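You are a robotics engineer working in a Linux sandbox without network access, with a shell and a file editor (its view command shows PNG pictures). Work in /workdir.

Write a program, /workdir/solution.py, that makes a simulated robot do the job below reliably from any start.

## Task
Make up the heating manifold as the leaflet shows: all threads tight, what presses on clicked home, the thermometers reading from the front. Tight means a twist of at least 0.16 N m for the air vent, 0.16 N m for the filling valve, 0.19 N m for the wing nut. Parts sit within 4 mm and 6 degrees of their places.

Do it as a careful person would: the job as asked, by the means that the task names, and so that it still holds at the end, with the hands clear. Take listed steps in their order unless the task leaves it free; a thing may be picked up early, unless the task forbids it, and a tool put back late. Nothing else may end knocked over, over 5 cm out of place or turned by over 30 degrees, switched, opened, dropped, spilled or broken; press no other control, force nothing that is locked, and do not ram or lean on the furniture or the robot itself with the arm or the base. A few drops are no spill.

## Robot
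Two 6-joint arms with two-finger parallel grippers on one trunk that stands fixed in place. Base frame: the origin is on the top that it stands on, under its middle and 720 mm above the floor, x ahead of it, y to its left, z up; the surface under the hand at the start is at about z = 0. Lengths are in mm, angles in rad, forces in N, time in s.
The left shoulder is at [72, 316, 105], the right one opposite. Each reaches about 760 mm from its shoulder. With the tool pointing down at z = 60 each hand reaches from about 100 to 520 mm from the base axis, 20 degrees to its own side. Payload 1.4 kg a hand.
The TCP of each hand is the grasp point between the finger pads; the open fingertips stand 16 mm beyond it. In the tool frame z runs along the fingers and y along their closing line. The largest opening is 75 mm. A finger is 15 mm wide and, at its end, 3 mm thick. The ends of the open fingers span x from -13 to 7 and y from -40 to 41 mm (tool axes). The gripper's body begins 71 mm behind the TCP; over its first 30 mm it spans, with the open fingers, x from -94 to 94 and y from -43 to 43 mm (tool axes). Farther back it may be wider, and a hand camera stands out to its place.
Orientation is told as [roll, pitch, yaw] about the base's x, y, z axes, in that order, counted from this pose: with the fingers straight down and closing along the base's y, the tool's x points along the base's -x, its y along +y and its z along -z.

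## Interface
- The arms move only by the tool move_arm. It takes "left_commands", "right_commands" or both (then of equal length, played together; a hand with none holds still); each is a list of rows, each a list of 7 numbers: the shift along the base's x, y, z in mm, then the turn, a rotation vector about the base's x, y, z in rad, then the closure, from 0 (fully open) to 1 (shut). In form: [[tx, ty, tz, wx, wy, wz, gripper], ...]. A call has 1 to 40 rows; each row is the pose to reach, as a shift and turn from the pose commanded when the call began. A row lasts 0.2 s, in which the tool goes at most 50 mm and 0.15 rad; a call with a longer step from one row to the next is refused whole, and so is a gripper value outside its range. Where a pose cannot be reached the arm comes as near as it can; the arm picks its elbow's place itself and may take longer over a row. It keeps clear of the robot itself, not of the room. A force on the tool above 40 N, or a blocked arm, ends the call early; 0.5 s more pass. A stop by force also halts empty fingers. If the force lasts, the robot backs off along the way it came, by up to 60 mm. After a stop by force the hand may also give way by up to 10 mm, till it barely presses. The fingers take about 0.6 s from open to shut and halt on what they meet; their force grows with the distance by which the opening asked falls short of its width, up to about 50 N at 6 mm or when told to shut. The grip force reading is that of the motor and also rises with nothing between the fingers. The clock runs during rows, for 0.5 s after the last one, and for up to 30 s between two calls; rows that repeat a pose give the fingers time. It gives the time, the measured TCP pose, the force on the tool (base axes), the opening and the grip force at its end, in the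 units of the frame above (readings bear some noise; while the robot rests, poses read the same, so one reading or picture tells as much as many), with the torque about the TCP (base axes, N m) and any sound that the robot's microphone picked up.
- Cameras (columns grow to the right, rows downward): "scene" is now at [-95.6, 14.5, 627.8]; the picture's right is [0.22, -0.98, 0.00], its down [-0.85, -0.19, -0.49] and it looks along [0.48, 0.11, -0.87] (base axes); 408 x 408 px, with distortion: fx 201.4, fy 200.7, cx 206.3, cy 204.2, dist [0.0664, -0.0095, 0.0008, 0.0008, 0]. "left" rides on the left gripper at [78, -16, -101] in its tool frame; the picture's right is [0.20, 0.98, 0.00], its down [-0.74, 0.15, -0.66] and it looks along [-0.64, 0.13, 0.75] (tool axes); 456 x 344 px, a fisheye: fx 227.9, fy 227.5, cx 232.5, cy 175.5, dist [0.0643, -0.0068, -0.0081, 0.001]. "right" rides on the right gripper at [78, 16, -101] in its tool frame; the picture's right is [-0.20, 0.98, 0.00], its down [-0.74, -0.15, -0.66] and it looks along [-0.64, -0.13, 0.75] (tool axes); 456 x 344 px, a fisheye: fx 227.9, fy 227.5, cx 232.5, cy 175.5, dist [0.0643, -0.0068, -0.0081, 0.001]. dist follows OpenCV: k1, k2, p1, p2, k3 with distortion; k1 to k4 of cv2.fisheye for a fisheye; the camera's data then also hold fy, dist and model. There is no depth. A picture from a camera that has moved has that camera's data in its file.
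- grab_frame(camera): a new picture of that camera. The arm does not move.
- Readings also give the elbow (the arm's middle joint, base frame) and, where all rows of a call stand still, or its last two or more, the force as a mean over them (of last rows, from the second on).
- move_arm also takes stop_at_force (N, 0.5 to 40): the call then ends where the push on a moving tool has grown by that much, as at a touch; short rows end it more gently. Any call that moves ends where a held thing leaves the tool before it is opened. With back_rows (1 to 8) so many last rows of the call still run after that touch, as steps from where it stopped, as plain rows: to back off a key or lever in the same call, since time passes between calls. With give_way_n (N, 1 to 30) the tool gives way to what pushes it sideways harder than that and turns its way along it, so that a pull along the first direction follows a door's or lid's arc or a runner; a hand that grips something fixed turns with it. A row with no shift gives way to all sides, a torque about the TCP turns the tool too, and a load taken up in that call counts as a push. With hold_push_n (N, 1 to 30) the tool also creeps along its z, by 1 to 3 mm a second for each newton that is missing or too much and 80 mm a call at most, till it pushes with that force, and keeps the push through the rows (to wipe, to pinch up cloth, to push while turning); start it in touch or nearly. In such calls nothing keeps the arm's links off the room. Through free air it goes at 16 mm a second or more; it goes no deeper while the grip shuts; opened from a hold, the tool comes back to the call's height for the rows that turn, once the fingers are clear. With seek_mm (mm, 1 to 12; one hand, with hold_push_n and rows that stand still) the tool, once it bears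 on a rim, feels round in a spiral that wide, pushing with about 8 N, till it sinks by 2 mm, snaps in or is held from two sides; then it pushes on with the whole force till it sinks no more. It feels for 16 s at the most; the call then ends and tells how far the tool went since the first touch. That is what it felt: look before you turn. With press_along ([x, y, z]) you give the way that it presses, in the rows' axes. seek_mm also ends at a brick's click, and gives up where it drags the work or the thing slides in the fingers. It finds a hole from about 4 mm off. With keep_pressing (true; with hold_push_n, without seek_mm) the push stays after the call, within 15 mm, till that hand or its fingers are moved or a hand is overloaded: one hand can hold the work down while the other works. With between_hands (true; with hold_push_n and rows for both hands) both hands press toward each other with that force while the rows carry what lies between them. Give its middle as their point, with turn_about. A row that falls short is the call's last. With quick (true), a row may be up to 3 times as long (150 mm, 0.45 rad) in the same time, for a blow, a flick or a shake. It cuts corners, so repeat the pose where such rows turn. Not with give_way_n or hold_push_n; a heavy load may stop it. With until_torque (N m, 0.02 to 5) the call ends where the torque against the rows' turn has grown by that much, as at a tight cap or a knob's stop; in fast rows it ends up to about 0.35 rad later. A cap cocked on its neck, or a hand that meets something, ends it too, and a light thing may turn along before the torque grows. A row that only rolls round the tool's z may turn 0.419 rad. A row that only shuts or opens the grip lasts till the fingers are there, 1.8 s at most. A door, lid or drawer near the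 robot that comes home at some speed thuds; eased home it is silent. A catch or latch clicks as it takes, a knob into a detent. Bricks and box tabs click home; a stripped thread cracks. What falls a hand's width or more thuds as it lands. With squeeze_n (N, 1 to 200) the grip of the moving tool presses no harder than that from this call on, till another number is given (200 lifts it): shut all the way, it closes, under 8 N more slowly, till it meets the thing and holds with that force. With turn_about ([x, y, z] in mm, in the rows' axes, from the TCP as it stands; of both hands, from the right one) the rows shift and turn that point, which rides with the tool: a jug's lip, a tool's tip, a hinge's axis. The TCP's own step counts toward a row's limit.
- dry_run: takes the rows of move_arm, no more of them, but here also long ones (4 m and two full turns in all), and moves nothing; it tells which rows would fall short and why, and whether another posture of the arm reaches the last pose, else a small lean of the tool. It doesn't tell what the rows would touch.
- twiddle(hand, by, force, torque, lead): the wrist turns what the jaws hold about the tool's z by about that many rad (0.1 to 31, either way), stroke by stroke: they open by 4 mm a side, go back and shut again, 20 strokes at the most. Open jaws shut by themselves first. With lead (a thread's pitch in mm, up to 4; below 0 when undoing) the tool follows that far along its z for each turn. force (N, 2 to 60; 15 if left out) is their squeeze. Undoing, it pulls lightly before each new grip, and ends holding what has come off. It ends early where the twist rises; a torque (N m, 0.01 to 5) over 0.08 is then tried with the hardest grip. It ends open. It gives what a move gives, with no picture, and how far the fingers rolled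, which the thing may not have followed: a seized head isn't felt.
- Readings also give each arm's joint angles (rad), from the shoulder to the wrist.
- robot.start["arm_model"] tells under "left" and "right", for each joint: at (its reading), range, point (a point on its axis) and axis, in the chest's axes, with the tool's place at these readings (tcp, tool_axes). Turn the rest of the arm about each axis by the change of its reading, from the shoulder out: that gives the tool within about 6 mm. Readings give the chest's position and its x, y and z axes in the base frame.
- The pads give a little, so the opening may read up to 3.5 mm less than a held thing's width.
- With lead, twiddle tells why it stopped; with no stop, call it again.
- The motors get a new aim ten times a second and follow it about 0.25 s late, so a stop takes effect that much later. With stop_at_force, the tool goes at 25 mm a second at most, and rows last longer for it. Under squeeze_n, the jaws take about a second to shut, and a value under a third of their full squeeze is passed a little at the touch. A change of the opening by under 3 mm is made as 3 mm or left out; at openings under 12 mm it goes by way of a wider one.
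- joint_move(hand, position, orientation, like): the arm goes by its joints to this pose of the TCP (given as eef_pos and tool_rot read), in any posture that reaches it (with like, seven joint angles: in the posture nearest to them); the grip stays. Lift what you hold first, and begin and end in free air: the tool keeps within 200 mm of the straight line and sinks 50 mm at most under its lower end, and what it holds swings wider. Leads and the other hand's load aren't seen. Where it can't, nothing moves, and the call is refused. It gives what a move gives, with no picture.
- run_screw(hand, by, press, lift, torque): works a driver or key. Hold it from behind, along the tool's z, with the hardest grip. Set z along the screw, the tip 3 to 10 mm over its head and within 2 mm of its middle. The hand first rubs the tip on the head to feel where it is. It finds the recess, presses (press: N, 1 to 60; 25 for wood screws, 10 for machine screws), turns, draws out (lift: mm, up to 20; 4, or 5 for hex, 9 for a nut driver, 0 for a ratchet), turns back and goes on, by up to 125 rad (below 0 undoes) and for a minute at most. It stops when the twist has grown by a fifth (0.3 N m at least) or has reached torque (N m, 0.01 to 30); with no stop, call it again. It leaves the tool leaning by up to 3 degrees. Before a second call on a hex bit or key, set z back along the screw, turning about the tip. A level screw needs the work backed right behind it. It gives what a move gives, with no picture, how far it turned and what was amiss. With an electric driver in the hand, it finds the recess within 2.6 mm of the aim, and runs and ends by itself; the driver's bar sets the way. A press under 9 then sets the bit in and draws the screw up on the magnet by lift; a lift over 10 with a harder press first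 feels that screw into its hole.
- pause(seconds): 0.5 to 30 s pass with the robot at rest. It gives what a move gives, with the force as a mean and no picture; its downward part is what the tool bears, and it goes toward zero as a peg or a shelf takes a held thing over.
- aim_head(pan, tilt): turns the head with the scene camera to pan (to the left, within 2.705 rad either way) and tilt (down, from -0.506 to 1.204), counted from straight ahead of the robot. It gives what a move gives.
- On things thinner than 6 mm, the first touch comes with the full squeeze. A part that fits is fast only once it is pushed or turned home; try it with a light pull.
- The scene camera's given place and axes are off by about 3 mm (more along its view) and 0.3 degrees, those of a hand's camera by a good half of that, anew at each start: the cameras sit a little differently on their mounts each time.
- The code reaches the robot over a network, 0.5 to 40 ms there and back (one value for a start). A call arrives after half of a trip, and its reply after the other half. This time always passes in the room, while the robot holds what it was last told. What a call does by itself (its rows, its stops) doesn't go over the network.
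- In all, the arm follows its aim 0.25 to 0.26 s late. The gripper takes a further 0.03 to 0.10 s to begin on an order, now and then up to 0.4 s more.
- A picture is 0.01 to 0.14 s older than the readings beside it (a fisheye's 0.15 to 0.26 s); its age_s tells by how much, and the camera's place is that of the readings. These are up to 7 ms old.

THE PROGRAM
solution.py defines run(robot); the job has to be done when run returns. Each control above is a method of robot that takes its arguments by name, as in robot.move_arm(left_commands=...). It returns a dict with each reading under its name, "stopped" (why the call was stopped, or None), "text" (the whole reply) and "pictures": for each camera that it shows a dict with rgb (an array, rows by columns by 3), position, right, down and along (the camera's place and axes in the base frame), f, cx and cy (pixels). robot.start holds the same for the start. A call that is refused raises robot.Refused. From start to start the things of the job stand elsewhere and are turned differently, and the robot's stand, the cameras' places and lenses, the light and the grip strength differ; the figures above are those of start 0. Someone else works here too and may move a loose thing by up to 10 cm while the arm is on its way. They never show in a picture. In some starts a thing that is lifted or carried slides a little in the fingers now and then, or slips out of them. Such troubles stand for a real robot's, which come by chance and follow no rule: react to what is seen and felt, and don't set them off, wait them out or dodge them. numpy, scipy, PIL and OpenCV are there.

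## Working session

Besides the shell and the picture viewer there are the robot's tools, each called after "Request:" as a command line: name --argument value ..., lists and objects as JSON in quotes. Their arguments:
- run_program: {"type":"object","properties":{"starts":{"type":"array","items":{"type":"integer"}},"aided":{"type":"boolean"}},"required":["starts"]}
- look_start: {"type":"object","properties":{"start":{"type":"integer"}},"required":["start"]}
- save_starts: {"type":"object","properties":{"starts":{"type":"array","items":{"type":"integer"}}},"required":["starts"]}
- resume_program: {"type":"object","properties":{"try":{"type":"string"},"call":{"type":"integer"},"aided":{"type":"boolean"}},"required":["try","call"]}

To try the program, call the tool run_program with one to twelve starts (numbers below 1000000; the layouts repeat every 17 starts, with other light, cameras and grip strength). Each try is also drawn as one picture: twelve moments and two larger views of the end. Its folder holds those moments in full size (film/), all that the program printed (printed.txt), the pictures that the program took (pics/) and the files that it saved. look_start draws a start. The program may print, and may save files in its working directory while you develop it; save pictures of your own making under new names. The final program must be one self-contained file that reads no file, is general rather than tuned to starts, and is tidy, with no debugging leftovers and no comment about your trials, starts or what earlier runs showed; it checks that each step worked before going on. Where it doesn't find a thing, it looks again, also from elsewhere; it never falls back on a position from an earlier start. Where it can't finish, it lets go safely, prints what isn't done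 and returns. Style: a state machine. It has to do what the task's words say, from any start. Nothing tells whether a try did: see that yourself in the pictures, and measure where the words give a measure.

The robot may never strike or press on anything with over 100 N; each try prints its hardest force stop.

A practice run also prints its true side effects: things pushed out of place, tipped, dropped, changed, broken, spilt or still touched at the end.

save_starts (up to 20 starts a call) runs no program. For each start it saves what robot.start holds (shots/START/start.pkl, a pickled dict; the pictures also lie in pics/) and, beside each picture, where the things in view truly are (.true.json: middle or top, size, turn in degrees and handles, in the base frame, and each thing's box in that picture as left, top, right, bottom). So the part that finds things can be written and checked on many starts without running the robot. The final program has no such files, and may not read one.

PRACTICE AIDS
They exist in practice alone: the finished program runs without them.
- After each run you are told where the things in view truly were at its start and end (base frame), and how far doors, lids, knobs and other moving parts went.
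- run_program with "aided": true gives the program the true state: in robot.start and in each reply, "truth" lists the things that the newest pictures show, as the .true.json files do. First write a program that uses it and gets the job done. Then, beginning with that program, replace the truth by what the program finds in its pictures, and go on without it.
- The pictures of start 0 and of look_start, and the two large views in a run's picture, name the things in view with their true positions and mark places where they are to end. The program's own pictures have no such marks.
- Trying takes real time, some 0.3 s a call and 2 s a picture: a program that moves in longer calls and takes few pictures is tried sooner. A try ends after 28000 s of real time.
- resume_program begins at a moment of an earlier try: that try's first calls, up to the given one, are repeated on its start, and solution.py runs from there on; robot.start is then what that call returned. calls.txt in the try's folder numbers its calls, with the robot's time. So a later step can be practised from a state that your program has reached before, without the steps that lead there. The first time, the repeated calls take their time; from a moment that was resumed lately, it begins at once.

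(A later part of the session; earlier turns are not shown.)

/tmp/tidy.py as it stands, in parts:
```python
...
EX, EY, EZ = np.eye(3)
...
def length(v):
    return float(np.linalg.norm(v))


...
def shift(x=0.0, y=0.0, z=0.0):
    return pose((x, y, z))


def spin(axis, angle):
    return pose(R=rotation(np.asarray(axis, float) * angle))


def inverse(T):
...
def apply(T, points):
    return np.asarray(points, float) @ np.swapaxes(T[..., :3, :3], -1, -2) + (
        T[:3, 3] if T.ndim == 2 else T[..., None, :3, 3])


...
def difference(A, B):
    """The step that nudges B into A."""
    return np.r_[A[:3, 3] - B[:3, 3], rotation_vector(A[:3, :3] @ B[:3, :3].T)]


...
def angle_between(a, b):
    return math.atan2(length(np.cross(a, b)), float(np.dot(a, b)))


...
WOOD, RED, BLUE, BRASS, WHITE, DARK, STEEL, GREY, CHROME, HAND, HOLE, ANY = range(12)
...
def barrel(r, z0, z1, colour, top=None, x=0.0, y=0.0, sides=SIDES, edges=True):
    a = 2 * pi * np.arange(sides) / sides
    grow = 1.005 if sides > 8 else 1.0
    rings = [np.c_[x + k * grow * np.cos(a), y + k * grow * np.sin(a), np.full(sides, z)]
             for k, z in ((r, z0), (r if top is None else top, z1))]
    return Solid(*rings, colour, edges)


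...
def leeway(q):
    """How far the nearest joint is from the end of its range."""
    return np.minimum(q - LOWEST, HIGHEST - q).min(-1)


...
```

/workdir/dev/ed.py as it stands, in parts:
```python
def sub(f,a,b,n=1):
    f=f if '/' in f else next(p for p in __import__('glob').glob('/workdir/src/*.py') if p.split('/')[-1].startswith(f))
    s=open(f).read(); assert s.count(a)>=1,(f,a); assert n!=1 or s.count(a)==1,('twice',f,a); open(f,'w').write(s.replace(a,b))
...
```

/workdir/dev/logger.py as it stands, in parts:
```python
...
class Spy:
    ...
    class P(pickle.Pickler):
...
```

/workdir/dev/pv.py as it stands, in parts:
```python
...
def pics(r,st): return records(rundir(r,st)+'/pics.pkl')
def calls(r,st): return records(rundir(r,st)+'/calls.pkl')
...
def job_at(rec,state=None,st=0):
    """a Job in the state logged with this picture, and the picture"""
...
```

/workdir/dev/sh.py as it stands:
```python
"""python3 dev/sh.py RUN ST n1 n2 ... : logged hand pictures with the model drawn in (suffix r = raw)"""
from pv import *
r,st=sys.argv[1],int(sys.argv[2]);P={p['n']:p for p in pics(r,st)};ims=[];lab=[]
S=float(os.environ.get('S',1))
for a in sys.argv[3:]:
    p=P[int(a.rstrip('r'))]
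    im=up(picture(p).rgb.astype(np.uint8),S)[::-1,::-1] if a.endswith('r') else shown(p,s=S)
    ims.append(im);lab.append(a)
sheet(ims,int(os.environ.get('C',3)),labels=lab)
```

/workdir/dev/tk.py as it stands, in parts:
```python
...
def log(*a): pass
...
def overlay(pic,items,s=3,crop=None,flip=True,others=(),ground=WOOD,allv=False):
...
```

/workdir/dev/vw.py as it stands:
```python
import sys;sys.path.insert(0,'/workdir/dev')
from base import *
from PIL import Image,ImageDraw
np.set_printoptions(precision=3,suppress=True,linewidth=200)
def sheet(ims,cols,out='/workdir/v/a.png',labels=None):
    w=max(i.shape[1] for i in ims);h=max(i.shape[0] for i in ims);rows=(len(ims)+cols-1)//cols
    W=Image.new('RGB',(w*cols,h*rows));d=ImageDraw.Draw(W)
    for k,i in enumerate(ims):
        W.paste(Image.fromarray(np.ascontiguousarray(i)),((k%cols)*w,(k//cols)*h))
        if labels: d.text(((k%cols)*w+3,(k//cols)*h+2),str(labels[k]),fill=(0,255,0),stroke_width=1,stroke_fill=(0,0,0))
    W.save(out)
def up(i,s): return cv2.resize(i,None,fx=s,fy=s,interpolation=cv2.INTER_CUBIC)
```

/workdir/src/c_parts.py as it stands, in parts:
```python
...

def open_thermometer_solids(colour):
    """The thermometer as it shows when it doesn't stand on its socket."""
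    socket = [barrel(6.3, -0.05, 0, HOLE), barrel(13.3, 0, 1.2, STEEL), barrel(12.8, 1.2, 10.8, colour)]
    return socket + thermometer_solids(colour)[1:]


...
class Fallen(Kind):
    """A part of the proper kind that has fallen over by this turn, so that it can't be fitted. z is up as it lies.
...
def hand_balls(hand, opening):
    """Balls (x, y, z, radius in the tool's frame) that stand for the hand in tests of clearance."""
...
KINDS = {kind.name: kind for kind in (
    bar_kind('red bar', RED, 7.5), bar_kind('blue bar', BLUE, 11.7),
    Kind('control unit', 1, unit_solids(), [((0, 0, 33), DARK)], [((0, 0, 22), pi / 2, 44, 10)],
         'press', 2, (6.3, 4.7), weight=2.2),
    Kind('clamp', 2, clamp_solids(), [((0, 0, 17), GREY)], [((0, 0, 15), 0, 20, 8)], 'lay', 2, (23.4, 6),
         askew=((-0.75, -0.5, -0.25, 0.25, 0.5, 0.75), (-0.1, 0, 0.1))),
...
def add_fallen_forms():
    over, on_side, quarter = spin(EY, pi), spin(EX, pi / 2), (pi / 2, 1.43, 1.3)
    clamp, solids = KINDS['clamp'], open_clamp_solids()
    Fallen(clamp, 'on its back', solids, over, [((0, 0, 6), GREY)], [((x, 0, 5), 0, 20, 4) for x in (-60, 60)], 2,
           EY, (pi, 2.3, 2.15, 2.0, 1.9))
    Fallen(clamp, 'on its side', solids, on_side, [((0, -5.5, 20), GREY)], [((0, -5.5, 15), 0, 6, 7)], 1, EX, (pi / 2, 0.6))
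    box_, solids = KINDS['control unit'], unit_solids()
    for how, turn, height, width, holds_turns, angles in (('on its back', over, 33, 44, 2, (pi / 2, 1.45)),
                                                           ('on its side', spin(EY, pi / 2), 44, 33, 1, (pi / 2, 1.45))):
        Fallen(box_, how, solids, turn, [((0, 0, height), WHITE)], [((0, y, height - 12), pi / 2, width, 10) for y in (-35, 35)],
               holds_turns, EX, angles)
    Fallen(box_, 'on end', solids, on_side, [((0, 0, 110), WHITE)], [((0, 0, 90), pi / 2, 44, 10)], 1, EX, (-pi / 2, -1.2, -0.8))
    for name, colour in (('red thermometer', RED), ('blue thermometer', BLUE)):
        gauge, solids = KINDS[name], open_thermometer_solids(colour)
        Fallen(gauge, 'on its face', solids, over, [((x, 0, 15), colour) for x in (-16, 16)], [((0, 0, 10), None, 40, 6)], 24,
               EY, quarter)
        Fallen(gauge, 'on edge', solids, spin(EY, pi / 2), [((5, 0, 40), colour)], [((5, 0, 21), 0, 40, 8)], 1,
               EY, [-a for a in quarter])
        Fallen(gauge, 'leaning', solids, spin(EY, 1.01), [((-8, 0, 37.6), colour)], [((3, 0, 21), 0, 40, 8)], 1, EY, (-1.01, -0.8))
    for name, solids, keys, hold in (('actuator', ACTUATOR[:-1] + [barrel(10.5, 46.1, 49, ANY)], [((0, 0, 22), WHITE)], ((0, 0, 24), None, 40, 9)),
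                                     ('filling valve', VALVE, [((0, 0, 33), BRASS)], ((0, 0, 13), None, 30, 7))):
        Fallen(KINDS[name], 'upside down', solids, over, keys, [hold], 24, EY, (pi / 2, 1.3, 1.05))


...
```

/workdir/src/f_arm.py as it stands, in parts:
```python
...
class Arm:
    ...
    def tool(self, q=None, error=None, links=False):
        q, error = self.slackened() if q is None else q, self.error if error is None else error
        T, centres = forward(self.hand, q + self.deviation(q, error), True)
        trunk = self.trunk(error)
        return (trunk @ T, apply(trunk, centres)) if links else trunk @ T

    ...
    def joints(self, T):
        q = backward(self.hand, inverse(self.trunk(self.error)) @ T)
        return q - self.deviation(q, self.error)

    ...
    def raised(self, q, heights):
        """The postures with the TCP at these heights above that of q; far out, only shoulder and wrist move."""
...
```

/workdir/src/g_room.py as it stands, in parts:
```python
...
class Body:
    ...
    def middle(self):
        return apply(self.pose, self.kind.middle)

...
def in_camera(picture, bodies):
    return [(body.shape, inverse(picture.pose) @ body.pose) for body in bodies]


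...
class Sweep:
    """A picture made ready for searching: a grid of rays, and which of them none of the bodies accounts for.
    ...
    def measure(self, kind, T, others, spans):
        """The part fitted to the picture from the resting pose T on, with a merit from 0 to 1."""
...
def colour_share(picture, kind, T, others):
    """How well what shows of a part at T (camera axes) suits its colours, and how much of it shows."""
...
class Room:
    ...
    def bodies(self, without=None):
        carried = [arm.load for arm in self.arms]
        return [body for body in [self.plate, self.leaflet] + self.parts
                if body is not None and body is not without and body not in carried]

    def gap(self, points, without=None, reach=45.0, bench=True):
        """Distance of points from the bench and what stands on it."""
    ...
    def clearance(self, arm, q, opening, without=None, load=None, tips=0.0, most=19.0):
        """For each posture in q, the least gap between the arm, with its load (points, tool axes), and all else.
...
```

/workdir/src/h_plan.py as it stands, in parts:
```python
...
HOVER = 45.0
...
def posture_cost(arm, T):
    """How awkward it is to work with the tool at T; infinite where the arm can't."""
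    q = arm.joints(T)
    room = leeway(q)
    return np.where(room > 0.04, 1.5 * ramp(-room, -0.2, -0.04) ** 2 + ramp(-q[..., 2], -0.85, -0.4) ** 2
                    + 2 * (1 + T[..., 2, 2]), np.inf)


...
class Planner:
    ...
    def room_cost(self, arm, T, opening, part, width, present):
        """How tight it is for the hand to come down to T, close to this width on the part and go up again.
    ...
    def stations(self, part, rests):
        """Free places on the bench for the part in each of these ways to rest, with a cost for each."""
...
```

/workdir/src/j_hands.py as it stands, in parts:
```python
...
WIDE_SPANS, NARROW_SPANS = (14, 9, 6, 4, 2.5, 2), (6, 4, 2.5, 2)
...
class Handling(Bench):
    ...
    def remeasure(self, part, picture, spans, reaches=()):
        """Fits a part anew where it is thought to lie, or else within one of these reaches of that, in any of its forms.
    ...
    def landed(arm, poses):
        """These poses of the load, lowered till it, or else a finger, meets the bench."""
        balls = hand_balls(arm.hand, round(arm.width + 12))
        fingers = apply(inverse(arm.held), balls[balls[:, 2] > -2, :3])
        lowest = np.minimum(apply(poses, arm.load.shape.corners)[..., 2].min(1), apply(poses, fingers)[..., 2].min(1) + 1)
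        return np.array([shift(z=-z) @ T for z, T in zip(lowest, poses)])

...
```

```bash
cd /workdir && cat src/k_join.py
```

```text
# -------------------------------------------------------------------------------------- joining parts

STROKE = np.array([spin(EZ, -0.1 * k) for k in range(45)])
STRAINED, TIGHT = 0.36, 0.6
SPOTS = np.array(list(itertools.product(np.arange(-4, 4.1, 0.4), repeat=2)))


def upright(T):
    return shift(*T[:3, 3]) @ spin(EZ, heading(T[:3, 0]))


class Joining(Handling):
    """Fitting parts to the manifold."""

    def __init__(self, robot):
        super().__init__(robot)
        self.built = None, None

    def manifold(self):
        """The shape of the plate with all that sits on it."""
        plate, mounted = self.room.plate, self.room.mounted()
        key = [part.pose.tobytes() for part in mounted]
        if key != self.built[0]:
            self.built = key, Shape([solid for body in [plate] + mounted
                                     for solid in moved(body.shape.solids, inverse(plate.pose) @ body.pose)], 4)
        return self.built[1]

    def shift_manifold(self, T):
        """Takes note that the plate lies at T."""
        step = shift(z=-T[2, 3]) @ upright(T) @ inverse(self.room.plate.pose)
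        log('   SHIFT', difference(step @ self.room.plate.pose, self.room.plate.pose))
        for body in [self.room.plate] + self.room.mounted():
            body.pose = step @ body.pose

    def find_manifold(self):
        """Looks with the head's camera whether the plate has been moved."""
        for arm in self.arms:
            self.park(arm)
        covered = any(part.kind.name == 'blue bar' for part in self.room.mounted())
        key = (-BAR_X, 140, BAR_Z + BLOCK_TOP) if covered else (-BAR_X, 60, PLATE_TOP)
        found = self.find_fixture(self.head_sweep(0.0, []), self.manifold(), key, BLUE, [15, 15, 2, 0.005, 0.005, 0.1],
                                  (5, 3, 2, 1.5), 0.55)
        if found is not None and length(difference(found.pose, self.room.plate.pose) / np.repeat([8, 0.04], 3)) > 1:
            self.shift_manifold(found.pose)

    def sight_place(self, picture, place):
        """Where the picture shows this place, in the frame of the arm's readings; None if it can't be made out."""
        room, arm = self.room, picture.arm
        hand = picture.hand + ([] if arm.load is None else [(arm.load.shape, inverse(arm.mount) @ arm.held)])
        others = hand + in_camera(picture, [body for body in room.bodies(room.plate) if body.place is None])
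        T = inverse(picture.pose) @ room.plate.pose
        starts = [T] + [T @ shift(*step) for step in np.vstack([np.eye(3), -np.eye(3)]) * 7]
        prior = information([5] * 3 + [0.015] * 3, lever=-T[:3, 3])
        fit = fit_widely(picture, self.manifold(), starts, prior, others, WIDE_SPANS, T, 0.7)
        off = difference(picture.pose @ fit.pose, room.plate.pose)
        log('   manifold sup', fit.support, 'n', fit.count, 'off', off)
        if fit.support < 0.45 or fit.count < 60:
            return None
        if fit.support > 0.6 and fit.count > 150 and (length(off[:2]) > 6 or abs(off[5]) > 0.025):
            self.shift_manifold(picture.pose @ fit.pose)
        if place.base is None:
            return picture.pose @ fit.pose @ place.local
        bar = place.base.part
        T = fit.pose @ inverse(room.plate.pose) @ bar.pose
        around = hand + [(body.shape, T @ inverse(bar.pose) @ body.pose) for body in room.bodies(bar)]
        prior = information([1.5, 1.5, 0.4, 0.002, 0.01, 0.006], T[:3, :3])
        fit = fit_edges(picture, bar.shape, T, prior, around, spans=(4, 2.5, 2))
        log('   base sup', fit.support, 'n', fit.count, 'off', difference(inverse(T) @ fit.pose, np.eye(4)))
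        return picture.pose @ (fit.pose if fit.support > 0.5 else T) @ place.local

    def sight_seat(self, arm, place, doubting=False):
        """Takes a picture and measures the load and its seat in it."""
        picture = arm.look()
        self.measure_hold(arm, picture, doubting)
        seen = self.sight_place(picture, place)
        if seen is None and place.seen is None:
            raise Unseen('the manifold cannot be made out')
        place.seen = place.seen if seen is None else seen @ place.turn
        place.sight = unit((place.seen - picture.pose)[:3, 3] * (1, 1, 0))
        log('   SEEN', difference(arm.tool() @ arm.held, place.seen), 'h', self.above(arm, place), 'view', heading(place.sight))

    @staticmethod
    def offset(arm, place):
        return (arm.tool() @ arm.held - place.seen)[:3, 3]

    def above(self, arm, place):
        """How far the load is above its seat, if it is right over it; what is seen too far off is also seen too low."""
        return self.offset(arm, place) @ (EZ + 0.75 * place.sight)

    def lodged(self, arm, place):
        """Whether the load was last seen to have entered its seat, rather than resting on the rim."""
        kind, offset = place.kind, self.offset(arm, place)
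        return (length(offset[:2]) < (5.5 if kind.weight > 1 else 9) and self.above(arm, place) < kind.lodged
                and offset[2] < kind.lodged + 2.7)

    def put_on(self, arm, place):
        """Brings the load over its seat and lowers it on; where it lands on the rim, it is rubbed in or aimed anew.

        Spots are counted along and across the line of sight. hope tells for each how likely the way in is there, and
        drift how far from its aim the load lands. The rim's height tells how far the camera misjudges its distance.
        """
        kind, place.seen, place.turned = place.kind, None, 0.0
        place.turn = kind.turns[self.carry(arm, place.pose(self.room.plate) @ kind.turns, True, kind.entry + 22)]
        slack = np.array([0.5, 0.5, 2, 0.025, 0.025, 0.5 if len(kind.turns) > 2 else 0.012 if kind.dial else 0.008])
        hope, drift = (1 + (SPOTS ** 2).sum(1) / 6) ** -3, np.array([-kind.beyond, 0.0])

        def axes():
            return np.array([place.sight, np.cross(EZ, place.sight)])

        def over_rim():
            aside = (SPOTS[np.argmax(hope)] - drift) @ axes()
            return shift(*aside[:2], kind.entry - 1) @ place.seen @ inverse(arm.held)

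        def enters():
            foot = arm.held[:3, 3]
            if kind.entry < 10.5 or arm.lower(place.seen[2, 3] + kind.entry - 9, foot) < 4:
                arm.lower(place.seen[2, 3] - 2, foot)
            log('  lowered', difference(arm.tool() @ arm.held, place.seen), 'F', arm.push)
            self.sight_seat(arm, place)
            return self.lodged(arm, place) or kind.joint == 'press' and arm.snapped()

        self.sight_seat(arm, place)
        arm.approach(over_rim(), arm.held[:3, 3], slack, 9)
        for attempt in range(16 if kind.joint == 'screw' else 6):
            for look in range(3):
                self.sight_seat(arm, place, attempt % 3 == 2 and look == 0)
                start = arm.correction(over_rim(), arm.held[:3, 3], slack)[1]
                miss = arm.steer(over_rim(), arm.held[:3, 3], slack)
                log('  steered', miss, 'from', start, 'spot', SPOTS[np.argmax(hope)], 'drift', drift)
                if length(miss[:2]) < 1.2 and length(start[:2]) < 4:
                    break
            arm.heard = ''
            if enters():
                return
            offset = self.offset(arm, place)
            rim = offset[2] - kind.entry
            landing = axes() @ offset + (0.75 * rim * (abs(rim) < 4 and len(kind.rests) > 1), 0)
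            drift = np.clip(drift + np.clip(landing - SPOTS[np.argmax(hope)], -2.5, 2.5) * max(0.35, 0.7 - 0.15 * attempt), -4, 4)
            hope = hope * (1 - 0.6 * np.exp(-((SPOTS - landing) ** 2).sum(1) / 1.1))
            if length(landing) < 5 and kind.joint != 'screw':
                turn = 0.015 * (len(kind.turns) < 3 and not kind.dial)
                arm.scrub(arm.held[:3, 3], 2.0 + 0.3 * attempt, turn, heading(-landing @ axes()))
                if enters():
                    return
            arm.rise(max(kind.entry + 9 - self.offset(arm, place)[2], 6))
            arm.anchor()
        raise Trouble(f'the {kind.name} does not go onto its place')

    def press_home(self, arm, place):
        """Presses the load till it snaps. If it does not, it is to be put on anew, and then pressed a little harder."""
        if not arm.snapped():
            arm.bear_down(arm.held[:3, 3], min(27 + place.tries, 35))
            self.sight_seat(arm, place)
        if not arm.snapped():
            place.part.place = place.part = None
            place.tries += 1
            raise Trouble(f'the {place.kind.name} does not snap home')

    def strokes(self, arm, T, grips):
        """For a part at T and each grasp: the postures of a clockwise stroke, and how many of them can be reached."""
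        q = arm.joints((T @ STROKE)[None] @ grips[:, None])
        smooth = np.abs(np.diff(q, axis=1, prepend=q[:, :1])).max(2) < 0.4
        return q, np.cumprod((leeway(q) > 0.06) & (q[..., 2] > 0.5) & smooth, 1).sum(1)

    def clear_part(self, arm, part, q, opening):
        """How many of these postures, from the first on, leave the hand clear of all but the part."""
        return int(np.cumprod(self.room.clearance(arm, q, opening, part) > 1.5).sum())

    def stroke(self, arm, T, push, pace):
        """Turns the load, which stands at T, clockwise as far as the wrist goes, pace at a time, or till it is tight.

        Gives the angle, and whether it has come tight.
        """
        grip = inverse(T) @ arm.tool()
        (q,), (count,) = self.strokes(arm, T, grip[None])
        limit, point = 0.1 * (self.clear_part(arm, arm.load, q[:count], arm.width) - 1), apply(inverse(grip), 10 * EZ)
        angle, strained = 0.0, 0
        rec = []  # dev
        while angle < limit and strained < 4 and not (strained > 1 and arm.twist > TIGHT):
            end = min(limit, angle + (0.04 if strained else pace))
            tools = np.array([T @ spin(EZ, -a) @ grip for a in np.linspace(angle, end, math.ceil((end - angle) / 0.11) + 1)])
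            q = arm.joints(tools)
            ways = np.tanh(np.diff(q, axis=0) / (0.04 * (end - angle) / (len(q) - 1)))
            arm.send([arm.aim_for(p, way) + arm.lead(p, -push * EZ, point) for p, way in zip(q[1:], ways)], rest=1)
            angle, lag = end, difference(arm.tool(), tools[-1])[5]
            strained = strained + 1 if arm.twist > STRAINED or lag > 0.06 else 0
            rec.append('%d/%d' % (lag * 1000, arm.twist * 100))  # dev
        log('   stroke', angle, 'of', limit, 'lag/M', ' '.join(rec), 'w', arm.width, arm.heard)
        tight = strained > 3 or strained > 1 and arm.twist > TIGHT
        arm.send([arm.aim_for(arm.q, 0)], rest=2)
        return angle, tight

    def turning_grasps(self, arm, part, T):
        """The grasps in which the arm can turn a part that stands at T, each with a merit, the best first."""
        kind, found = part.kind, []
        usable = np.nonzero(~kind.loose & (kind.grasps[:, 2, 2] < -0.85))[0]
        q, count = self.strokes(arm, T, kind.grasps[usable])
        flaw = (30 * (1 + kind.grasps[usable, 2, 2]) + 14 * (kind.widths[usable] < kind.widths[0])
                + 8 * np.ptp(q[:, :25, :3], axis=1).sum(1))
        for k in np.argsort(flaw - np.minimum(count, 38) + 100 * (count < 5))[:16]:
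            clear = self.clear_part(arm, part, q[k, :count[k]], kind.widths[usable[k]])
            if clear > 4:
                found.append((min(clear, 38) - flaw[k], usable[k]))
        return sorted(found, reverse=True)

    def turning_move(self, part):
        """The best way for either arm to take hold of a part that stands on its thread, or None."""
        kind, moves = part.kind, []
        for arm in self.arms:
            for merit, number in self.turning_grasps(arm, part, part.pose):
                tool, width = part.pose @ kind.grasps[number], kind.widths[number]
                cost, _, opening = self.planner.best_tool(arm, [tool], [0], part, width, [22, 14], True)
                if cost < np.inf:
                    cost += failure_cost(part, arm, tool[None])[0] - merit / 4
                    moves.append(Move(arm, part, number, opening, None, cost))
        return min(moves, key=lambda move: move.cost, default=None)

    def way_back(self, arm, T, opening):
        """A good grasp of the load, which stands at T, and the path on which the open hand turns back to it.

        Gives None if there is none, or if the other arm would do far better.
        """
        part, old = arm.load, inverse(T) @ arm.tool()
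        part.pose, grasps = T, self.turning_grasps(arm, part, T)
        move = self.turning_move(part) if grasps and grasps[0][0] < 14 and part.place.threaded else None
        if move is not None and move.arm is not arm and -4 * move.cost > grasps[0][0] + 12:
            return None
        for (merit, number), full in itertools.product(grasps, (0, 2 * pi)):
            grip = part.kind.grasps[number]
            back = (heading(grip[:3, 1]) - heading(old[:3, 1])) % (2 * pi) - full
            rest = difference(spin(EZ, -back) @ grip, old)
            path = arm.near_joints(np.array([shift(z=min(8, 60 * t)) @ T @ spin(EZ, t * back) @ nudged(old, t * rest)
                                             for t in np.linspace(0, 1, 14)[1:]]))
            steady = leeway(path).min() > 0 and np.abs(np.diff(np.r_[[arm.q], path], axis=0)).max() < 0.6
            if (merit > grasps[0][0] - 10 and steady and abs(path[-1] - arm.joints(T @ grip)).max() < 0.15
                    and self.clear_part(arm, part, np.r_[path, [arm.joints(T @ grip)]], opening) > len(path)):
                return number, path
        return None

    def wind_back(self, arm, T):
        """Lets go of the load, which stands at T, turns the hand back and takes hold again; says whether it could."""
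        part, kind = arm.load, arm.load.kind
        opening = min(kind.size[:2].max() + 24, OPEN)
        way = self.way_back(arm, T, opening)
        if way is None:
            log('   NO WAY BACK', kind.name)
            return False
        number, path = way
        arm.load, tool = None, T @ kind.grasps[number]
        arm.grip(opening)
        arm.follow(path)
        arm.anchor()
        arm.steer(tool, PAD, GRASP_SLACK, 4)
        arm.lower(apply(tool, PAD)[2], PAD)
        arm.grip(0)
        log('   regrip tilt %.2f' % math.acos(-tool[2, 2]), difference(arm.tool(), tool), 'w', arm.width)
        if abs(arm.width - kind.widths[number] + 1) > 5:
            raise Trouble(f'the fingers did not close on the {kind.name} as they should')
        arm.load, arm.held = part, inverse(arm.tool()) @ T
        return True

    def screw_home(self, arm, place):
        """Turns the load, stroke by stroke, till it is tight or has to be taken anew; says whether it is tight."""
        def standing():
            T = upright(arm.tool() @ arm.held)
            return shift(*(place.seen - T)[:2, 3]) @ T

        first, tight = place.turned, False
        for _ in range(30):
            pace = 0.7 if self.above(arm, place) > 4 and place.threaded else 0.3 if place.kind.round else 0.2
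            was_tight, (angle, tight) = tight, self.stroke(arm, standing(), 6 if place.turned < 6 else 2, pace)
            self.sight_seat(arm, place)
            if not (place.threaded or self.lodged(arm, place)):
                place.part.place = place.part = None
                raise Trouble(f'the {place.kind.name} sits on the rim')
            place.turned += angle
            log('   turned', place.turned, 'above', self.above(arm, place), 'tight', tight)
            if tight and self.above(arm, place) < 3 + 2 * (was_tight and place.turned > 12):
                return True
            if place.turned > 70 or not self.wind_back(arm, standing()):
                break
        place.tries -= 0.9 * (first + 0.8 < place.turned < 50)
        return False

    def measure_seated(self, part, picture):
        """How a part that was left on the manifold lies, relative to its place; None if it isn't made out there."""
        room, place = self.room, part.place
        seen = self.sight_place(picture, place)
        seen = inverse(picture.pose) @ (place.seen if seen is None else seen @ place.turn)
        to_camera = seen @ inverse(place.pose(room.plate) @ place.turn)
        others = picture.hand + [(body.shape, to_camera @ body.pose) for body in room.bodies(part)]
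        starts = [to_camera @ shift(z=z) @ part.pose for z in (0, 4, place.kind.entry)]
        fit = max((fit_widely(picture, part.shape, [T @ turn for T in starts], information([3, 3, 3, 0.05, 0.05, 0.05]), others,
                              (8, 5, 3, 2, 2), favour=1.6) for turn in part.kind.mix_ups), key=lambda fit: fit.count)
        T = inverse(picture.pose @ seen) @ dial_upright(part, picture, picture.pose @ fit.pose)
        log('   seated', part.kind.name, 'sup', fit.support, 'n', fit.count, 'off', difference(place.turn @ T, place.turn))
        expected = length((fit.pose - starts[0])[:3, 3]) < 7
        return T if fit.support > (0.4 if expected else 0.6) and fit.count > 10 else None
```

```bash
cd /workdir/dev && cat > t121.py <<'E'
from pv import *
for st,ns in ((53,(345,366,509)),(65,(592,613,1083)),(62,(1325,)),(57,(499,781)),(56,(262,))):
  PP=pics(21,st)
  for n in ns:
    rec=[p for p in PP if p['n']<=n][-1]
    b,arm,pic=job_at(rec,st=st);part=arm.load;kind=part.kind;pl=b.planner
    print(st,n,rec['n'],kind.name,'held',difference(arm.held,inverse(min(kind.grasps,key=lambda G:length(difference(inverse(G),arm.held)*(1,1,1,30,30,30))))))
    (poses,),costs=pl.stations(part,[kind.outcome]);poses=poses[np.argsort(costs)[:max(40,len(costs)//2)],None]
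    for tip in kind.tips:
        goals=b.landed(arm,(poses@tip@kind.turns).reshape(-1,4,4));tools=goals@inverse(arm.held)
        cost=posture_cost(arm,tools)+8*tools[:,2,1]**2;order=np.argsort(cost)[:60];ok=[k for k in order if cost[k]<np.inf]
        balls=hand_balls(arm.hand,round(arm.width+12))
        low=(apply(tools[0],balls[:,:3])[:,2]-balls[:,3])
        rc=[pl.room_cost(arm,tools[k],arm.width+12,part,arm.width,False) for k in ok]
        print('   tip',len(goals),'reach',int((cost<np.inf).sum()),'free',sum(r<np.inf for r in rc),'lowest',low.min().round(1),balls[low.argmin()],'tilt',round(angle_between(tools[0][:3,2],-EZ),2), 'lee',[round(leeway(arm.raised(arm.joints(tools[k]),(0,15,30,HOVER))).min(),2) for k in ok[:5]])
E
python3 t121.py
```

```text
53 345 345 red thermometer on edge held [-0.01   0.    -0.635  0.    -0.001  0.   ]
   tip 160 reach 61 free 24 lowest 1.8 [  86.  -17. -110.   19.] tilt 0.92 lee [np.float64(0.31), np.float64(0.42), np.float64(0.49), np.float64(0.31), np.float64(0.23)]
   tip 160 reach 69 free 35 lowest 9.3 [  7.1 -24.7  14.2   0. ] tilt 0.77 lee [np.float64(0.41), np.float64(0.57), np.float64(0.27), np.float64(0.32), np.float64(0.54)]
   tip 160 reach 73 free 48 lowest 10.7 [  7.1 -24.7  14.2   0. ] tilt 0.64 lee [np.float64(0.5), np.float64(0.7), np.float64(0.41), np.float64(0.44), np.float64(0.6)]
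53 366 366 red thermometer on edge held [ 0.981  0.    -0.103  0.     0.007  0.   ]
   tip 160 reach 61 free 25 lowest 1.7 [  86.  -17. -110.   19.] tilt 0.92 lee [np.float64(0.31), np.float64(0.41), np.float64(0.49), np.float64(0.3), np.float64(0.23)]
   tip 160 reach 69 free 35 lowest 10.2 [  7.1 -25.2  14.2   0. ] tilt 0.78 lee [np.float64(0.27), np.float64(0.41), np.float64(0.32), np.float64(0.57), np.float64(0.54)]
   tip 160 reach 72 free 48 lowest 11.5 [  7.1 -25.2  14.2   0. ] tilt 0.65 lee [np.float64(0.4), np.float64(0.5), np.float64(0.44), np.float64(0.69), np.float64(0.6)]
53 509 509 red thermometer on edge held [ 0.279  0.    -0.567  0.     0.006  0.   ]
   tip 160 reach 61 free 0 lowest 1.0 [  86.  -17. -110.   19.] tilt 0.92 lee [np.float64(0.49), np.float64(0.3), np.float64(0.31), np.float64(0.41), np.float64(0.23)]
   tip 160 reach 69 free 35 lowest 9.4 [  7.1 -25.2  14.2   0. ] tilt 0.78 lee [np.float64(0.32), np.float64(0.54), np.float64(0.4), np.float64(0.49), np.float64(0.32)]
   tip 160 reach 72 free 45 lowest 10.8 [  7.1 -25.2  14.2   0. ] tilt 0.65 lee [np.float64(0.44), np.float64(0.6), np.float64(0.24), np.float64(0.59), np.float64(0.4)]
65 592 592 blue thermometer on edge held [0.183 0.    0.951 0.    0.003 0.   ]
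   tip 168 reach 61 free 34 lowest 2.2 [  86.  -17. -110.   19.] tilt 0.92 lee [np.float64(0.41), np.float64(0.43), np.float64(0.23), np.float64(0.28), np.float64(0.28)]
   tip 168 reach 64 free 39 lowest 10.5 [  7.1 -25.2  14.2   0. ] tilt 0.78 lee [np.float64(0.54), np.float64(0.54), np.float64(0.38), np.float64(0.55), np.float64(0.31)]
   tip 168 reach 70 free 46 lowest 12.0 [  7.1 -25.2  14.2   0. ] tilt 0.65 lee [np.float64(0.64), np.float64(0.64), np.float64(0.53), np.float64(0.6), np.float64(0.43)]
65 613 613 blue thermometer on edge held [-0.767  0.    -0.685  0.     0.003  0.   ]
   tip 168 reach 61 free 0 lowest 0.6 [  86.  -17. -110.   19.] tilt 0.92 lee [np.float64(0.23), np.float64(0.43), np.float64(0.27), np.float64(0.42), np.float64(0.57)]
   tip 168 reach 64 free 40 lowest 8.7 [  7.1 -24.7  14.2   0. ] tilt 0.78 lee [np.float64(0.38), np.float64(0.54), np.float64(0.42), np.float64(0.54), np.float64(0.64)]
   tip 168 reach 70 free 44 lowest 10.1 [  7.1 -24.7  14.2   0. ] tilt 0.65 lee [np.float64(0.53), np.float64(0.64), np.float64(0.55), np.float64(0.64), np.float64(0.72)]
65 1083 1083 control unit on its back held [ 1.816  0.    -0.011  0.     0.036  0.   ]
   tip 170 reach 34 free 17 lowest -113.8 [-91. -26. -81.  18.] tilt 1.93 lee [np.float64(0.46), np.float64(0.38), np.float64(0.54), np.float64(0.3), np.float64(0.35)]
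   tip 170 reach 36 free 26 lowest -104.7 [-91. -26. -81.  18.] tilt 1.81 lee [np.float64(0.61), np.float64(0.52), np.float64(0.66), np.float64(0.46), np.float64(0.48)]
62 1325 1325 blue thermometer on its face held [ 1.18   0.     0.561 -0.    -0.009  0.   ]
   tip 2160 reach 226 free 0 lowest -12.9 [-85.  -46.9 -68.    0. ] tilt 1.05 lee [np.float64(0.28), np.float64(0.47), np.float64(0.49), np.float64(0.25), np.float64(0.39)]
   tip 2160 reach 262 free 11 lowest -1.0 [-11.8 -28.7   7.5   0. ] tilt 0.94 lee [np.float64(0.42), np.float64(0.48), np.float64(0.25), np.float64(0.42), np.float64(0.31)]
   tip 2160 reach 307 free 16 lowest -1.0 [ -3.2  -27.36  14.2    0.  ] tilt 0.84 lee [np.float64(0.37), np.float64(0.46), np.float64(0.33), np.float64(0.44), np.float64(0.24)]
57 499 499 red thermometer on its face held [-0.486  0.     0.388  0.     0.001  0.   ]
   tip 2616 reach 345 free 11 lowest -134.8 [  86.   17. -110.   19.] tilt 2.32 lee [np.float64(0.72), np.float64(0.23), np.float64(0.34), np.float64(0.38), np.float64(0.57)]
   tip 2616 reach 421 free 33 lowest -129.2 [  86.   17. -110.   19.] tilt 2.19 lee [np.float64(0.53), np.float64(0.6), np.float64(0.22), np.float64(0.25), np.float64(0.17)]
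   tip 2616 reach 481 free 40 lowest -122.1 [  86.   17. -110.   19.] tilt 2.06 lee [np.float64(0.43), np.float64(0.57), np.float64(0.26), np.float64(0.31), np.float64(0.29)]
57 781 781 red thermometer on its face held [-0.873  0.    -0.111  0.    -0.01   0.   ]
   tip 2616 reach 401 free 0 lowest 0.1 [-91. -26. -81.  18.] tilt 0.8 lee [np.float64(0.52), np.float64(0.47), np.float64(0.7), np.float64(0.41), np.float64(0.53)]
   tip 2616 reach 471 free 18 lowest 15.0 [ -3.2 -24.7  14.2   0. ] tilt 0.66 lee [np.float64(0.57), np.float64(0.15), np.float64(0.31), np.float64(0.5), np.float64(0.28)]
   tip 2616 reach 534 free 31 lowest 15.5 [ -3.2 -24.7  14.2   0. ] tilt 0.53 lee [np.float64(0.6), np.float64(0.25), np.float64(0.46), np.float64(0.45), np.float64(0.29)]
56 262 262 clamp on its back held [-0.462  0.     0.874  0.    -0.056 -0.   ]
   tip 82 reach 0 free 0 lowest -150.2 [ -44.    0. -150.   32.] tilt 2.28 lee []
   tip 82 reach 3 free 0 lowest -175.9 [ -44.    0. -150.   32.] tilt 3.12 lee [np.float64(0.19), np.float64(0.13), np.float64(0.07)]
   tip 82 reach 7 free 6 lowest -167.3 [ -44.    0. -150.   32.] tilt 3.01 lee [np.float64(0.27), np.float64(0.25), np.float64(0.31), np.float64(0.15), np.float64(0.11)]
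   tip 82 reach 5 free 5 lowest -155.7 [ -44.    0. -150.   32.] tilt 2.86 lee [np.float64(0.32), np.float64(0.31), np.float64(0.37), np.float64(0.44), np.float64(0.16)]
   tip 82 reach 5 free 5 lowest -146.4 [ -44.    0. -150.   32.] tilt 2.76 lee [np.float64(0.39), np.float64(0.36), np.float64(0.4), np.float64(0.53), np.float64(0.05)]
```

```bash
cd /workdir && cat dev/ed.py && cat > /tmp/e1.py <<'E'
from ed import *
sub('c_','''def open_thermometer_solids(colour):
    """The thermometer as it shows when it doesn't stand on its socket."""
    socket = [barrel(6.3, -0.05, 0, HOLE), barrel(13.3, 0, 1.2, STEEL), barrel(12.8, 1.2, 10.8, colour)]
''','''def open_thermometer_solids(colour, sheen):
    """The thermometer as it shows when it doesn't stand on its socket, whose shiny side then has the colour sheen."""
    socket = [barrel(6.3, -0.05, 0, HOLE), barrel(13.3, 0, 1.2, STEEL), barrel(12.8, 1.2, 10.8, sheen)]
''')
sub('c_','''        gauge, solids = KINDS[name], open_thermometer_solids(colour)
        Fallen(gauge, 'on its face', solids, over,''','''        gauge, solids = KINDS[name], open_thermometer_solids(colour, STEEL)
        Fallen(gauge, 'on its face', open_thermometer_solids(colour, colour), over,''')
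E
PYTHONPATH=dev python3 /tmp/e1.py; cd dev; cat tk.py | head -30; cat t108.py
```

```text
def sub(f,a,b,n=1):
    f=f if '/' in f else next(p for p in __import__('glob').glob('/workdir/src/*.py') if p.split('/')[-1].startswith(f))
    s=open(f).read(); assert s.count(a)>=1,(f,a); assert n!=1 or s.count(a)==1,('twice',f,a); open(f,'w').write(s.replace(a,b))
def between(f,a,b,new):
    """replace from the start of a up to (not including) b"""
    f=f if '/' in f else next(p for p in __import__('glob').glob('/workdir/src/*.py') if p.split('/')[-1].startswith(f))
    s=open(f).read(); i=s.index(a); j=s.index(b,i+1) if b else len(s); open(f,'w').write(s[:i]+new+s[j:])
import sys,glob,pickle,time,json,os
sys.path.insert(0,'/workdir/dev')
from vw import sheet,up
import numpy as np
np.set_printoptions(precision=3,suppress=True,linewidth=220)
def log(*a): pass
for _f in sorted(glob.glob('/workdir/src/*.py')): exec(compile(open(_f).read(),_f,'exec'))
def overlay(pic,items,s=3,crop=None,flip=True,others=(),ground=WOOD,allv=False):
    im=up(pic.rgb.astype(np.uint8),s).copy();UV=[]
    for sh,T in items:
        oth=[x for x in items if x[0] is not sh or x[1] is not T]+list(others)
        if allv:
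            point,along,fa,fb,solid=sh.edges();sg=point-inverse(T)[:3,3];idx=np.nonzero((fa*sg).sum(1)*(fb*sg).sum(1)<0)[0]
            p=apply(T,point[idx]);d,_=first_hit([(sh,T)]+oth,unit(p));idx=idx[d>np.linalg.norm(p,axis=1)-1.5]
        else: idx=outline(pic,sh,T,oth,ground)[0]
        uv=pic.pixels(apply(T,sh.edges()[0][idx]));UV.append(uv)
        for u,v in (uv+0.5)*s-0.5: cv2.circle(im,(int(round(u)),int(round(v))),1 if s>2 else 0,(0,255,0),-1)
    if crop is not None:
        if np.isscalar(crop):
            c=pic.pixels(apply(items[0][1],items[0][0].corners.mean(0)));crop=(c[0]-crop,c[1]-crop,c[0]+crop,c[1]+crop)
        x0,y0,x1,y1=[int(v) for v in crop];P=400
        im=cv2.copyMakeBorder(im,P*s,P*s,P*s,P*s,cv2.BORDER_CONSTANT)[(y0+P)*s:(y1+P)*s,(x0+P)*s:(x1+P)*s].copy()
    return im[::-1,::-1] if flip and pic.fisheye else im
def bundle(make,P,free,views,iters=3,span=2.5,spacing=2.0,verbose=True,ground=WOOD,pstd=3.0):
    """views: list of dict(pic,T,prior,others,anchor)"""
    P=dict(P);P0=dict(P)
    for it in range(iters):
        cache={}
        def get(arg):
            if arg not in cache:
from pv import *
import tk
ims=[]
for st,n,name in ((63,399,'clamp'),(63,424,'clamp'),(63,420,'clamp'),(53,530,'clamp'),(56,465,'clamp'),(65,378,'clamp')):
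    rec=next(p for p in pics(20,st) if p['n']==n);b,arm,pic=job_at(rec,st=st)
    part=min([p for p in b.room.parts if p.kind.name==name and not p.place],key=lambda p:length(p.middle-arm.tool()[:3,3]))
    out=[];tk.log=lambda *a:out.append(a);b.remeasure(part,pic,WIDE_SPANS,(35,140));print(st,n,[a[1] for a in out if 'forms' in a[0]],part.kind.name,part.middle)
    ims.append(overlay(pic,[(part.shape,inverse(pic.pose)@part.pose)],2,others=pic.hand)[:,100:-100])
cv2.imwrite('../v/a.png',np.vstack([np.hstack(ims[:3]),np.hstack(ims[3:])])[...,::-1])
```

```bash
cd /workdir/dev && cat > t122.py <<'E'
from pv import *
import tk,re
ims=[]
for st in (53,65,57,62):
  L=open(f'../runs/021_start{st}/log.txt').read().split('\n');P={p['n']:p for p in pics(21,st)}
  ns=sorted({int(l.split()[1]) for l in L if 'forms' in l and ('on edge' in l or 'leaning' in l) and 'thermo' in l})
  for n in ns:
    if n not in P: continue
    b,arm,pic=job_at(P[n],st=st)
    c=[p for p in b.room.parts if p.kind.name.endswith(('on edge','leaning')) and not p.place]
    if not c: continue
    part=min(c,key=lambda p:length(p.middle-arm.tool()[:3,3]));part.upset=True;T0=part.pose;k=part.kind
    others=pic.hand+in_camera(pic,b.room.bodies(part));r=[]
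    for turn in (np.eye(4),shift(5)@spin(EZ,pi)@shift(-5)):
        f=Sweep(pic,None).measure(k,T0@turn,others,WIDE_SPANS);r.append('%.2f*%.2f n%d'%(f.fit.support,colour_share(pic,k,f.fit.pose,others)[0],f.fit.count))
    out=[];tk.log=lambda *a:out.append(a);b.remeasure(part,pic,WIDE_SPANS,(35,140))
    print(len(ims),st,n,k.name[-8:],r,'->',part.kind.name[-8:],round([a for a in out if 'remeasure' in a[0]][0][3],2),difference(part.pose,T0)[[0,1,5]].round(1))
    ims.append(overlay(pic,[(part.shape,inverse(pic.pose)@part.pose)],2,38,others=pic.hand,allv=True))
sheet(ims,9,labels=list(map(str,range(len(ims)))))
E
python3 t122.py
```

```text
0 53 313  on edge ['0.93*0.90 n72', '0.56*0.83 n48'] ->  on edge 0.83 [ 0.8 -1.7 -0.1]
1 53 337  on edge ['0.69*0.86 n42', '0.57*0.71 n35'] ->  on edge 0.59 [ 1.4 -1.1 -0. ]
2 53 359  on edge ['0.76*0.83 n46', '0.60*0.71 n37'] ->  on edge 0.63 [0.8 0.  0. ]
3 53 393  on edge ['0.75*0.84 n46', '0.43*0.70 n26'] ->  on edge 0.62 [-0.1 -0.7 -0. ]
4 53 477  on edge ['0.98*0.88 n74', '0.57*0.81 n57'] ->  on edge 0.86 [-1.6 -0.3 -0. ]
5 53 502  on edge ['0.80*0.83 n48', '0.66*0.71 n40'] ->  on edge 0.66 [ 0.3 -1.3 -0. ]
6 53 536  on edge ['0.60*0.83 n37', '0.45*0.71 n27'] ->  on edge 0.5 [ 0.4 -1.3 -0. ]
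7 53 699  on edge ['0.53*0.67 n61', '0.93*0.85 n75'] ->  on edge 0.79 [ 3.6 11.9 -3.1]
8 53 783  on edge ['0.95*0.86 n72', '0.53*0.69 n59'] ->  on edge 0.81 [-0.5 -0.7  0. ]
9 53 833  on edge ['0.85*0.93 n46', '0.61*0.70 n33'] ->  on edge 0.79 [-0.3 -2.9 -0. ]
10 53 868  on edge ['0.76*0.90 n34', '0.64*0.70 n29'] ->  on edge 0.69 [-0.3 -1.2  0. ]
11 53 923  on edge ['0.49*0.74 n48', '0.99*0.83 n78'] ->  on edge 0.82 [ 4.   2.  -3.1]
12 53 958  on edge ['0.80*0.85 n36', '0.56*0.70 n23'] ->  on edge 0.68 [ 4.9 -6.7 -0. ]
13 53 994  on edge ['0.78*0.89 n36', '0.61*0.70 n27'] ->  on edge 0.71 [1.4 1.2 0. ]
14 53 1076  on edge ['0.96*0.89 n76', '0.51*0.72 n57'] ->  on edge 0.85 [-1.4  1.6  0. ]
15 53 1107  on edge ['0.72*0.86 n44', '0.64*0.70 n39'] ->  on edge 0.62 [-1.1 -1.8 -0. ]
16 53 1136  on edge ['0.52*0.68 n42', '0.72*0.71 n76'] ->  on edge 0.51 [ 5.  -6.8 -3.1]
17 53 1148  on edge ['0.72*0.88 n44', '0.60*0.70 n37'] ->  on edge 0.63 [-0.4 -1.2  0. ]
18 53 1177  on edge ['0.48*0.70 n38', '0.71*0.72 n73'] ->  on edge 0.51 [ 5.5 -7.6  3.1]
19 53 1189  on edge ['0.72*0.87 n44', '0.55*0.72 n33'] ->  on edge 0.62 [-0.5 -0.8  0. ]
20 53 1219  on edge ['0.48*0.65 n39', '0.69*0.67 n73'] ->  on edge 0.47 [ 5.2 -7.7  3.1]
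21 53 1231  on edge ['0.63*0.86 n38', '0.60*0.70 n36'] ->  on edge 0.54 [-0.3 -0.9  0. ]
22 53 1260  on edge ['0.48*0.67 n38', '0.65*0.72 n66'] ->  on edge 0.47 [ 5.2 -7.6  3.1]
23 53 1272  on edge ['0.69*0.87 n42', '0.62*0.73 n37'] ->  on edge 0.6 [-0.1 -1.1 -0. ]
24 53 1302  on edge ['0.50*0.67 n40', '0.66*0.72 n68'] ->  on edge 0.47 [ 5.3 -7.4 -3.1]
25 53 1314  on edge ['0.63*0.87 n39', '0.53*0.69 n32'] ->  on edge 0.55 [-0.5 -1.2  0. ]
26 65 542  on edge ['0.48*0.76 n27', '0.57*0.80 n31'] ->  on edge 0.46 [-4.7  8.7  3.1]
27 65 550  on edge ['0.97*0.85 n74', '0.59*0.76 n60'] ->  on edge 0.83 [0.2 0.4 0. ]
28 65 573  on edge ['0.73*0.83 n45', '0.59*0.74 n36'] ->  on edge 0.61 [-0.9 -0.6 -0. ]
29 65 581  on edge ['0.45*0.67 n33', '0.72*0.70 n71'] ->  on edge 0.5 [ 5.9 -7.2 -3.1]
30 65 585  on edge ['0.68*0.85 n41', '0.57*0.73 n34'] ->  on edge 0.58 [-0.4 -1.1  0. ]
31 65 606  on edge ['0.77*0.81 n47', '0.55*0.78 n33'] ->  on edge 0.63 [0.  1.6 0. ]
32 65 627  on edge ['0.73*0.84 n44', '0.53*0.70 n32'] ->  on edge 0.61 [ 0.1 -0.  -0. ]
33 65 678  leaning ['0.93*0.91 n134', '0.37*0.39 n31'] ->  leaning 0.85 [-3.1 -2.3  0.1]
34 65 862  on edge ['0.95*0.87 n76', '0.61*0.81 n61'] ->  on edge 0.83 [3.  5.4 0. ]
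35 65 942  on edge ['0.97*0.87 n75', '0.55*0.78 n57'] ->  on edge 0.84 [ 2.4  0.4 -0. ]
36 65 986  on edge ['0.94*0.79 n119', '0.51*0.75 n56'] ->  on edge 0.74 [-0.3  0.4  0. ]
37 57 225  on edge ['0.95*0.81 n111', '0.38*0.53 n38'] ->  on edge 0.76 [ 3.3 -1.8  0. ]
38 57 306  on edge ['0.93*0.92 n125', '0.50*0.65 n55'] ->  on edge 0.86 [-2.5  1.3 -0. ]
39 57 387  leaning ['0.46*0.91 n33', '0.40*0.30 n32'] ->  leaning 0.42 [0.6 2.2 0.1]
40 57 828  on edge ['0.92*0.89 n75', '0.61*0.80 n49'] ->  on edge 0.82 [ 2.  -2.2 -0. ]
41 57 851  on edge ['0.95*0.71 n121', '0.45*0.68 n42'] ->  on edge 0.67 [1.1 1.  0. ]
42 62 642  leaning ['0.45*0.49 n8', '0.18*0.32 n11'] ->  leaning 0.0 [0. 0. 0.]
43 62 772  on edge ['0.26*0.67 n15', '0.16*0.56 n10'] ->  on edge 0.17 [0. 0. 0.]
44 62 1116  leaning ['0.19*0.64 n9', '0.14*0.29 n10'] ->  leaning 0.14 [0. 0. 0.]
45 62 1367  on edge ['0.96*0.89 n76', '0.58*0.79 n57'] ->  on edge 0.86 [ 1.9  1.2 -0. ]
46 62 1387  on edge ['0.99*0.86 n129', '0.60*0.58 n64'] ->  on edge 0.86 [ 0.9 -0.9  0. ]
```

View /workdir/v/a.png

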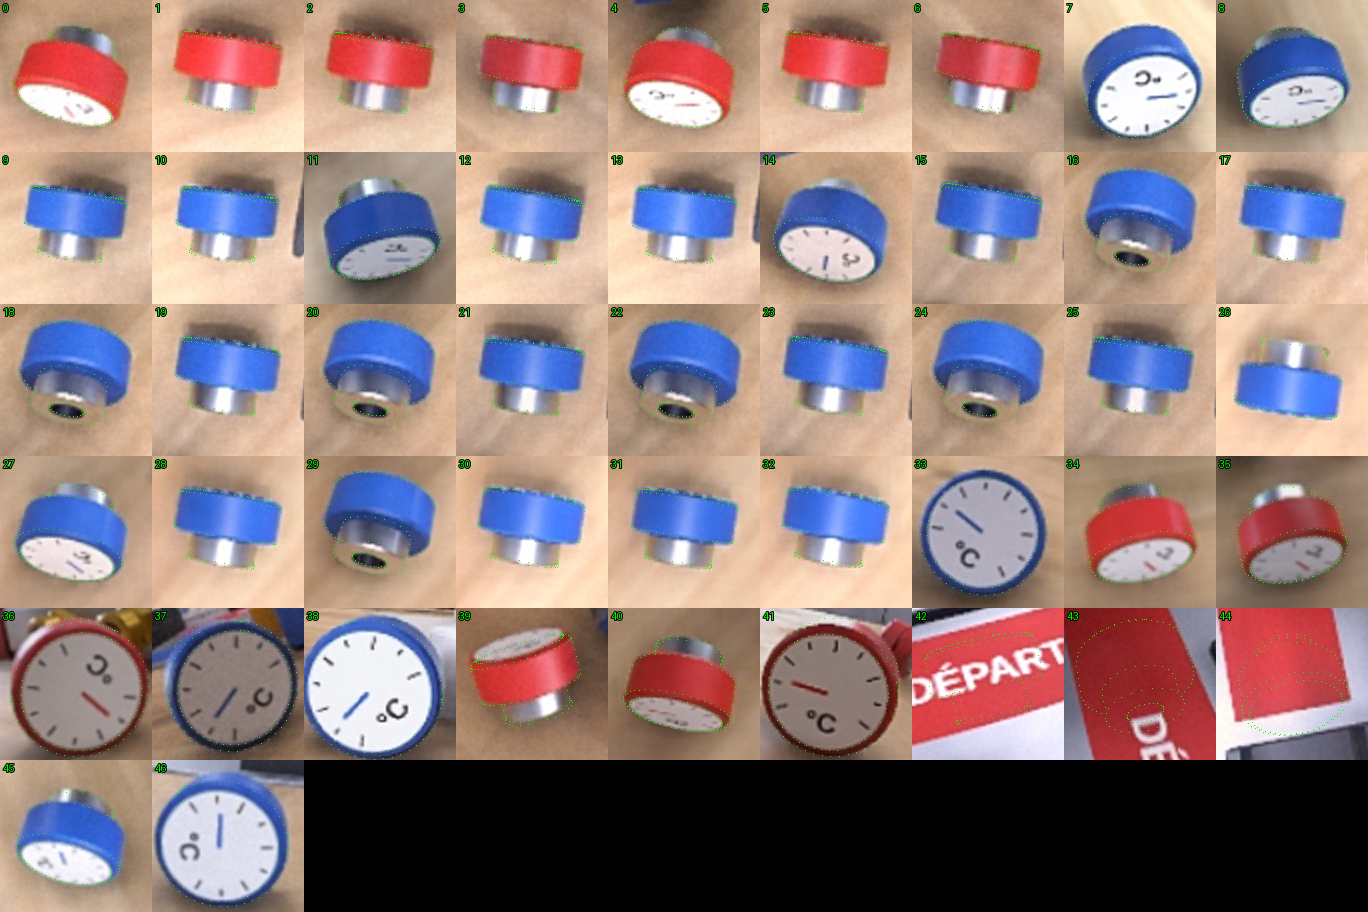

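```bash
cd /workdir/dev && cat > t123.py <<'E'
from pv import *
C={c[0]:c for c in calls(21,57)};P={p['n']:p for p in pics(21,57)}
b,arm,pic=job_at(P[1032],st=57)
for n in (1031,1033,1034):
    o=C[n][3];q=np.delete(o['right_joint angles'],2)
    T,cen=arm.tool(q[None],links=True);cen=cen[0];print(n,q,'tcp',T[0,:3,3],T[0,:3,2]);print(cen.round())
    line=np.linspace(cen[1],cen[2],8);print('  fore',b.room.gap(line,None,120).round(),'wrist',b.room.gap(cen[2:],None,120).round(), 'clear',b.room.clearance(arm,q[None],arm.width))
print([(p.kind.name,p.middle.round()) for p in b.room.parts if p.middle[1]<0])
E
python3 t123.py; S=1 python3 sh.py 21 57 1032 1040
```

```text
1031 [-2.321  0.138  2.602  1.246  0.208  0.414] tcp [ 116.937 -486.055  130.651] [ 0.834 -0.537 -0.127]
[[  56. -309.  104.]
 [  23. -338.  364.]
 [ -74. -449.  159.]
 [ -35. -408.  111.]]
  fore [120. 120. 120. 120. 120. 120. 120. 120.] wrist [120. 111.] clear [19.]
1033 [-2.32   0.255  2.595  1.264  0.208  0.461] tcp [ 113.616 -490.69   122.52 ] [ 0.846 -0.523 -0.104]
[[  56. -309.  104.]
 [   3. -361.  357.]
 [ -78. -454.  137.]
 [ -36. -409.   97.]]
  fore [120. 120. 120. 120. 120. 120. 120. 120.] wrist [120.  97.] clear [19.]
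1034 [-2.321  0.255  2.595  1.262  0.208  0.464] tcp [ 113.333 -490.874  122.338] [ 0.845 -0.524 -0.105]
[[  56. -309.  104.]
 [   2. -361.  357.]
 [ -78. -454.  137.]
 [ -36. -409.   97.]]
  fore [120. 120. 120. 120. 120. 120. 120. 120.] wrist [120.  97.] clear [18.935]
[('blue bar', array([ 226., -286.,   26.])), ('clamp', array([ 392., -466.,    9.])), ('actuator', array([ 449., -312.,   20.])), ('actuator', array([ 342., -316.,   20.])), ('actuator', array([ 373., -409.,   20.])), ('actuator', array([ 479., -399.,   20.])), ('blue thermometer', array([151., -96.,  13.])), ('wing nut', array([ 496., -529.,    9.])), ('wing nut', array([ 612., -462.,    9.])), ('clamp on its back', array([ 157., -523.,   10.]))]
```

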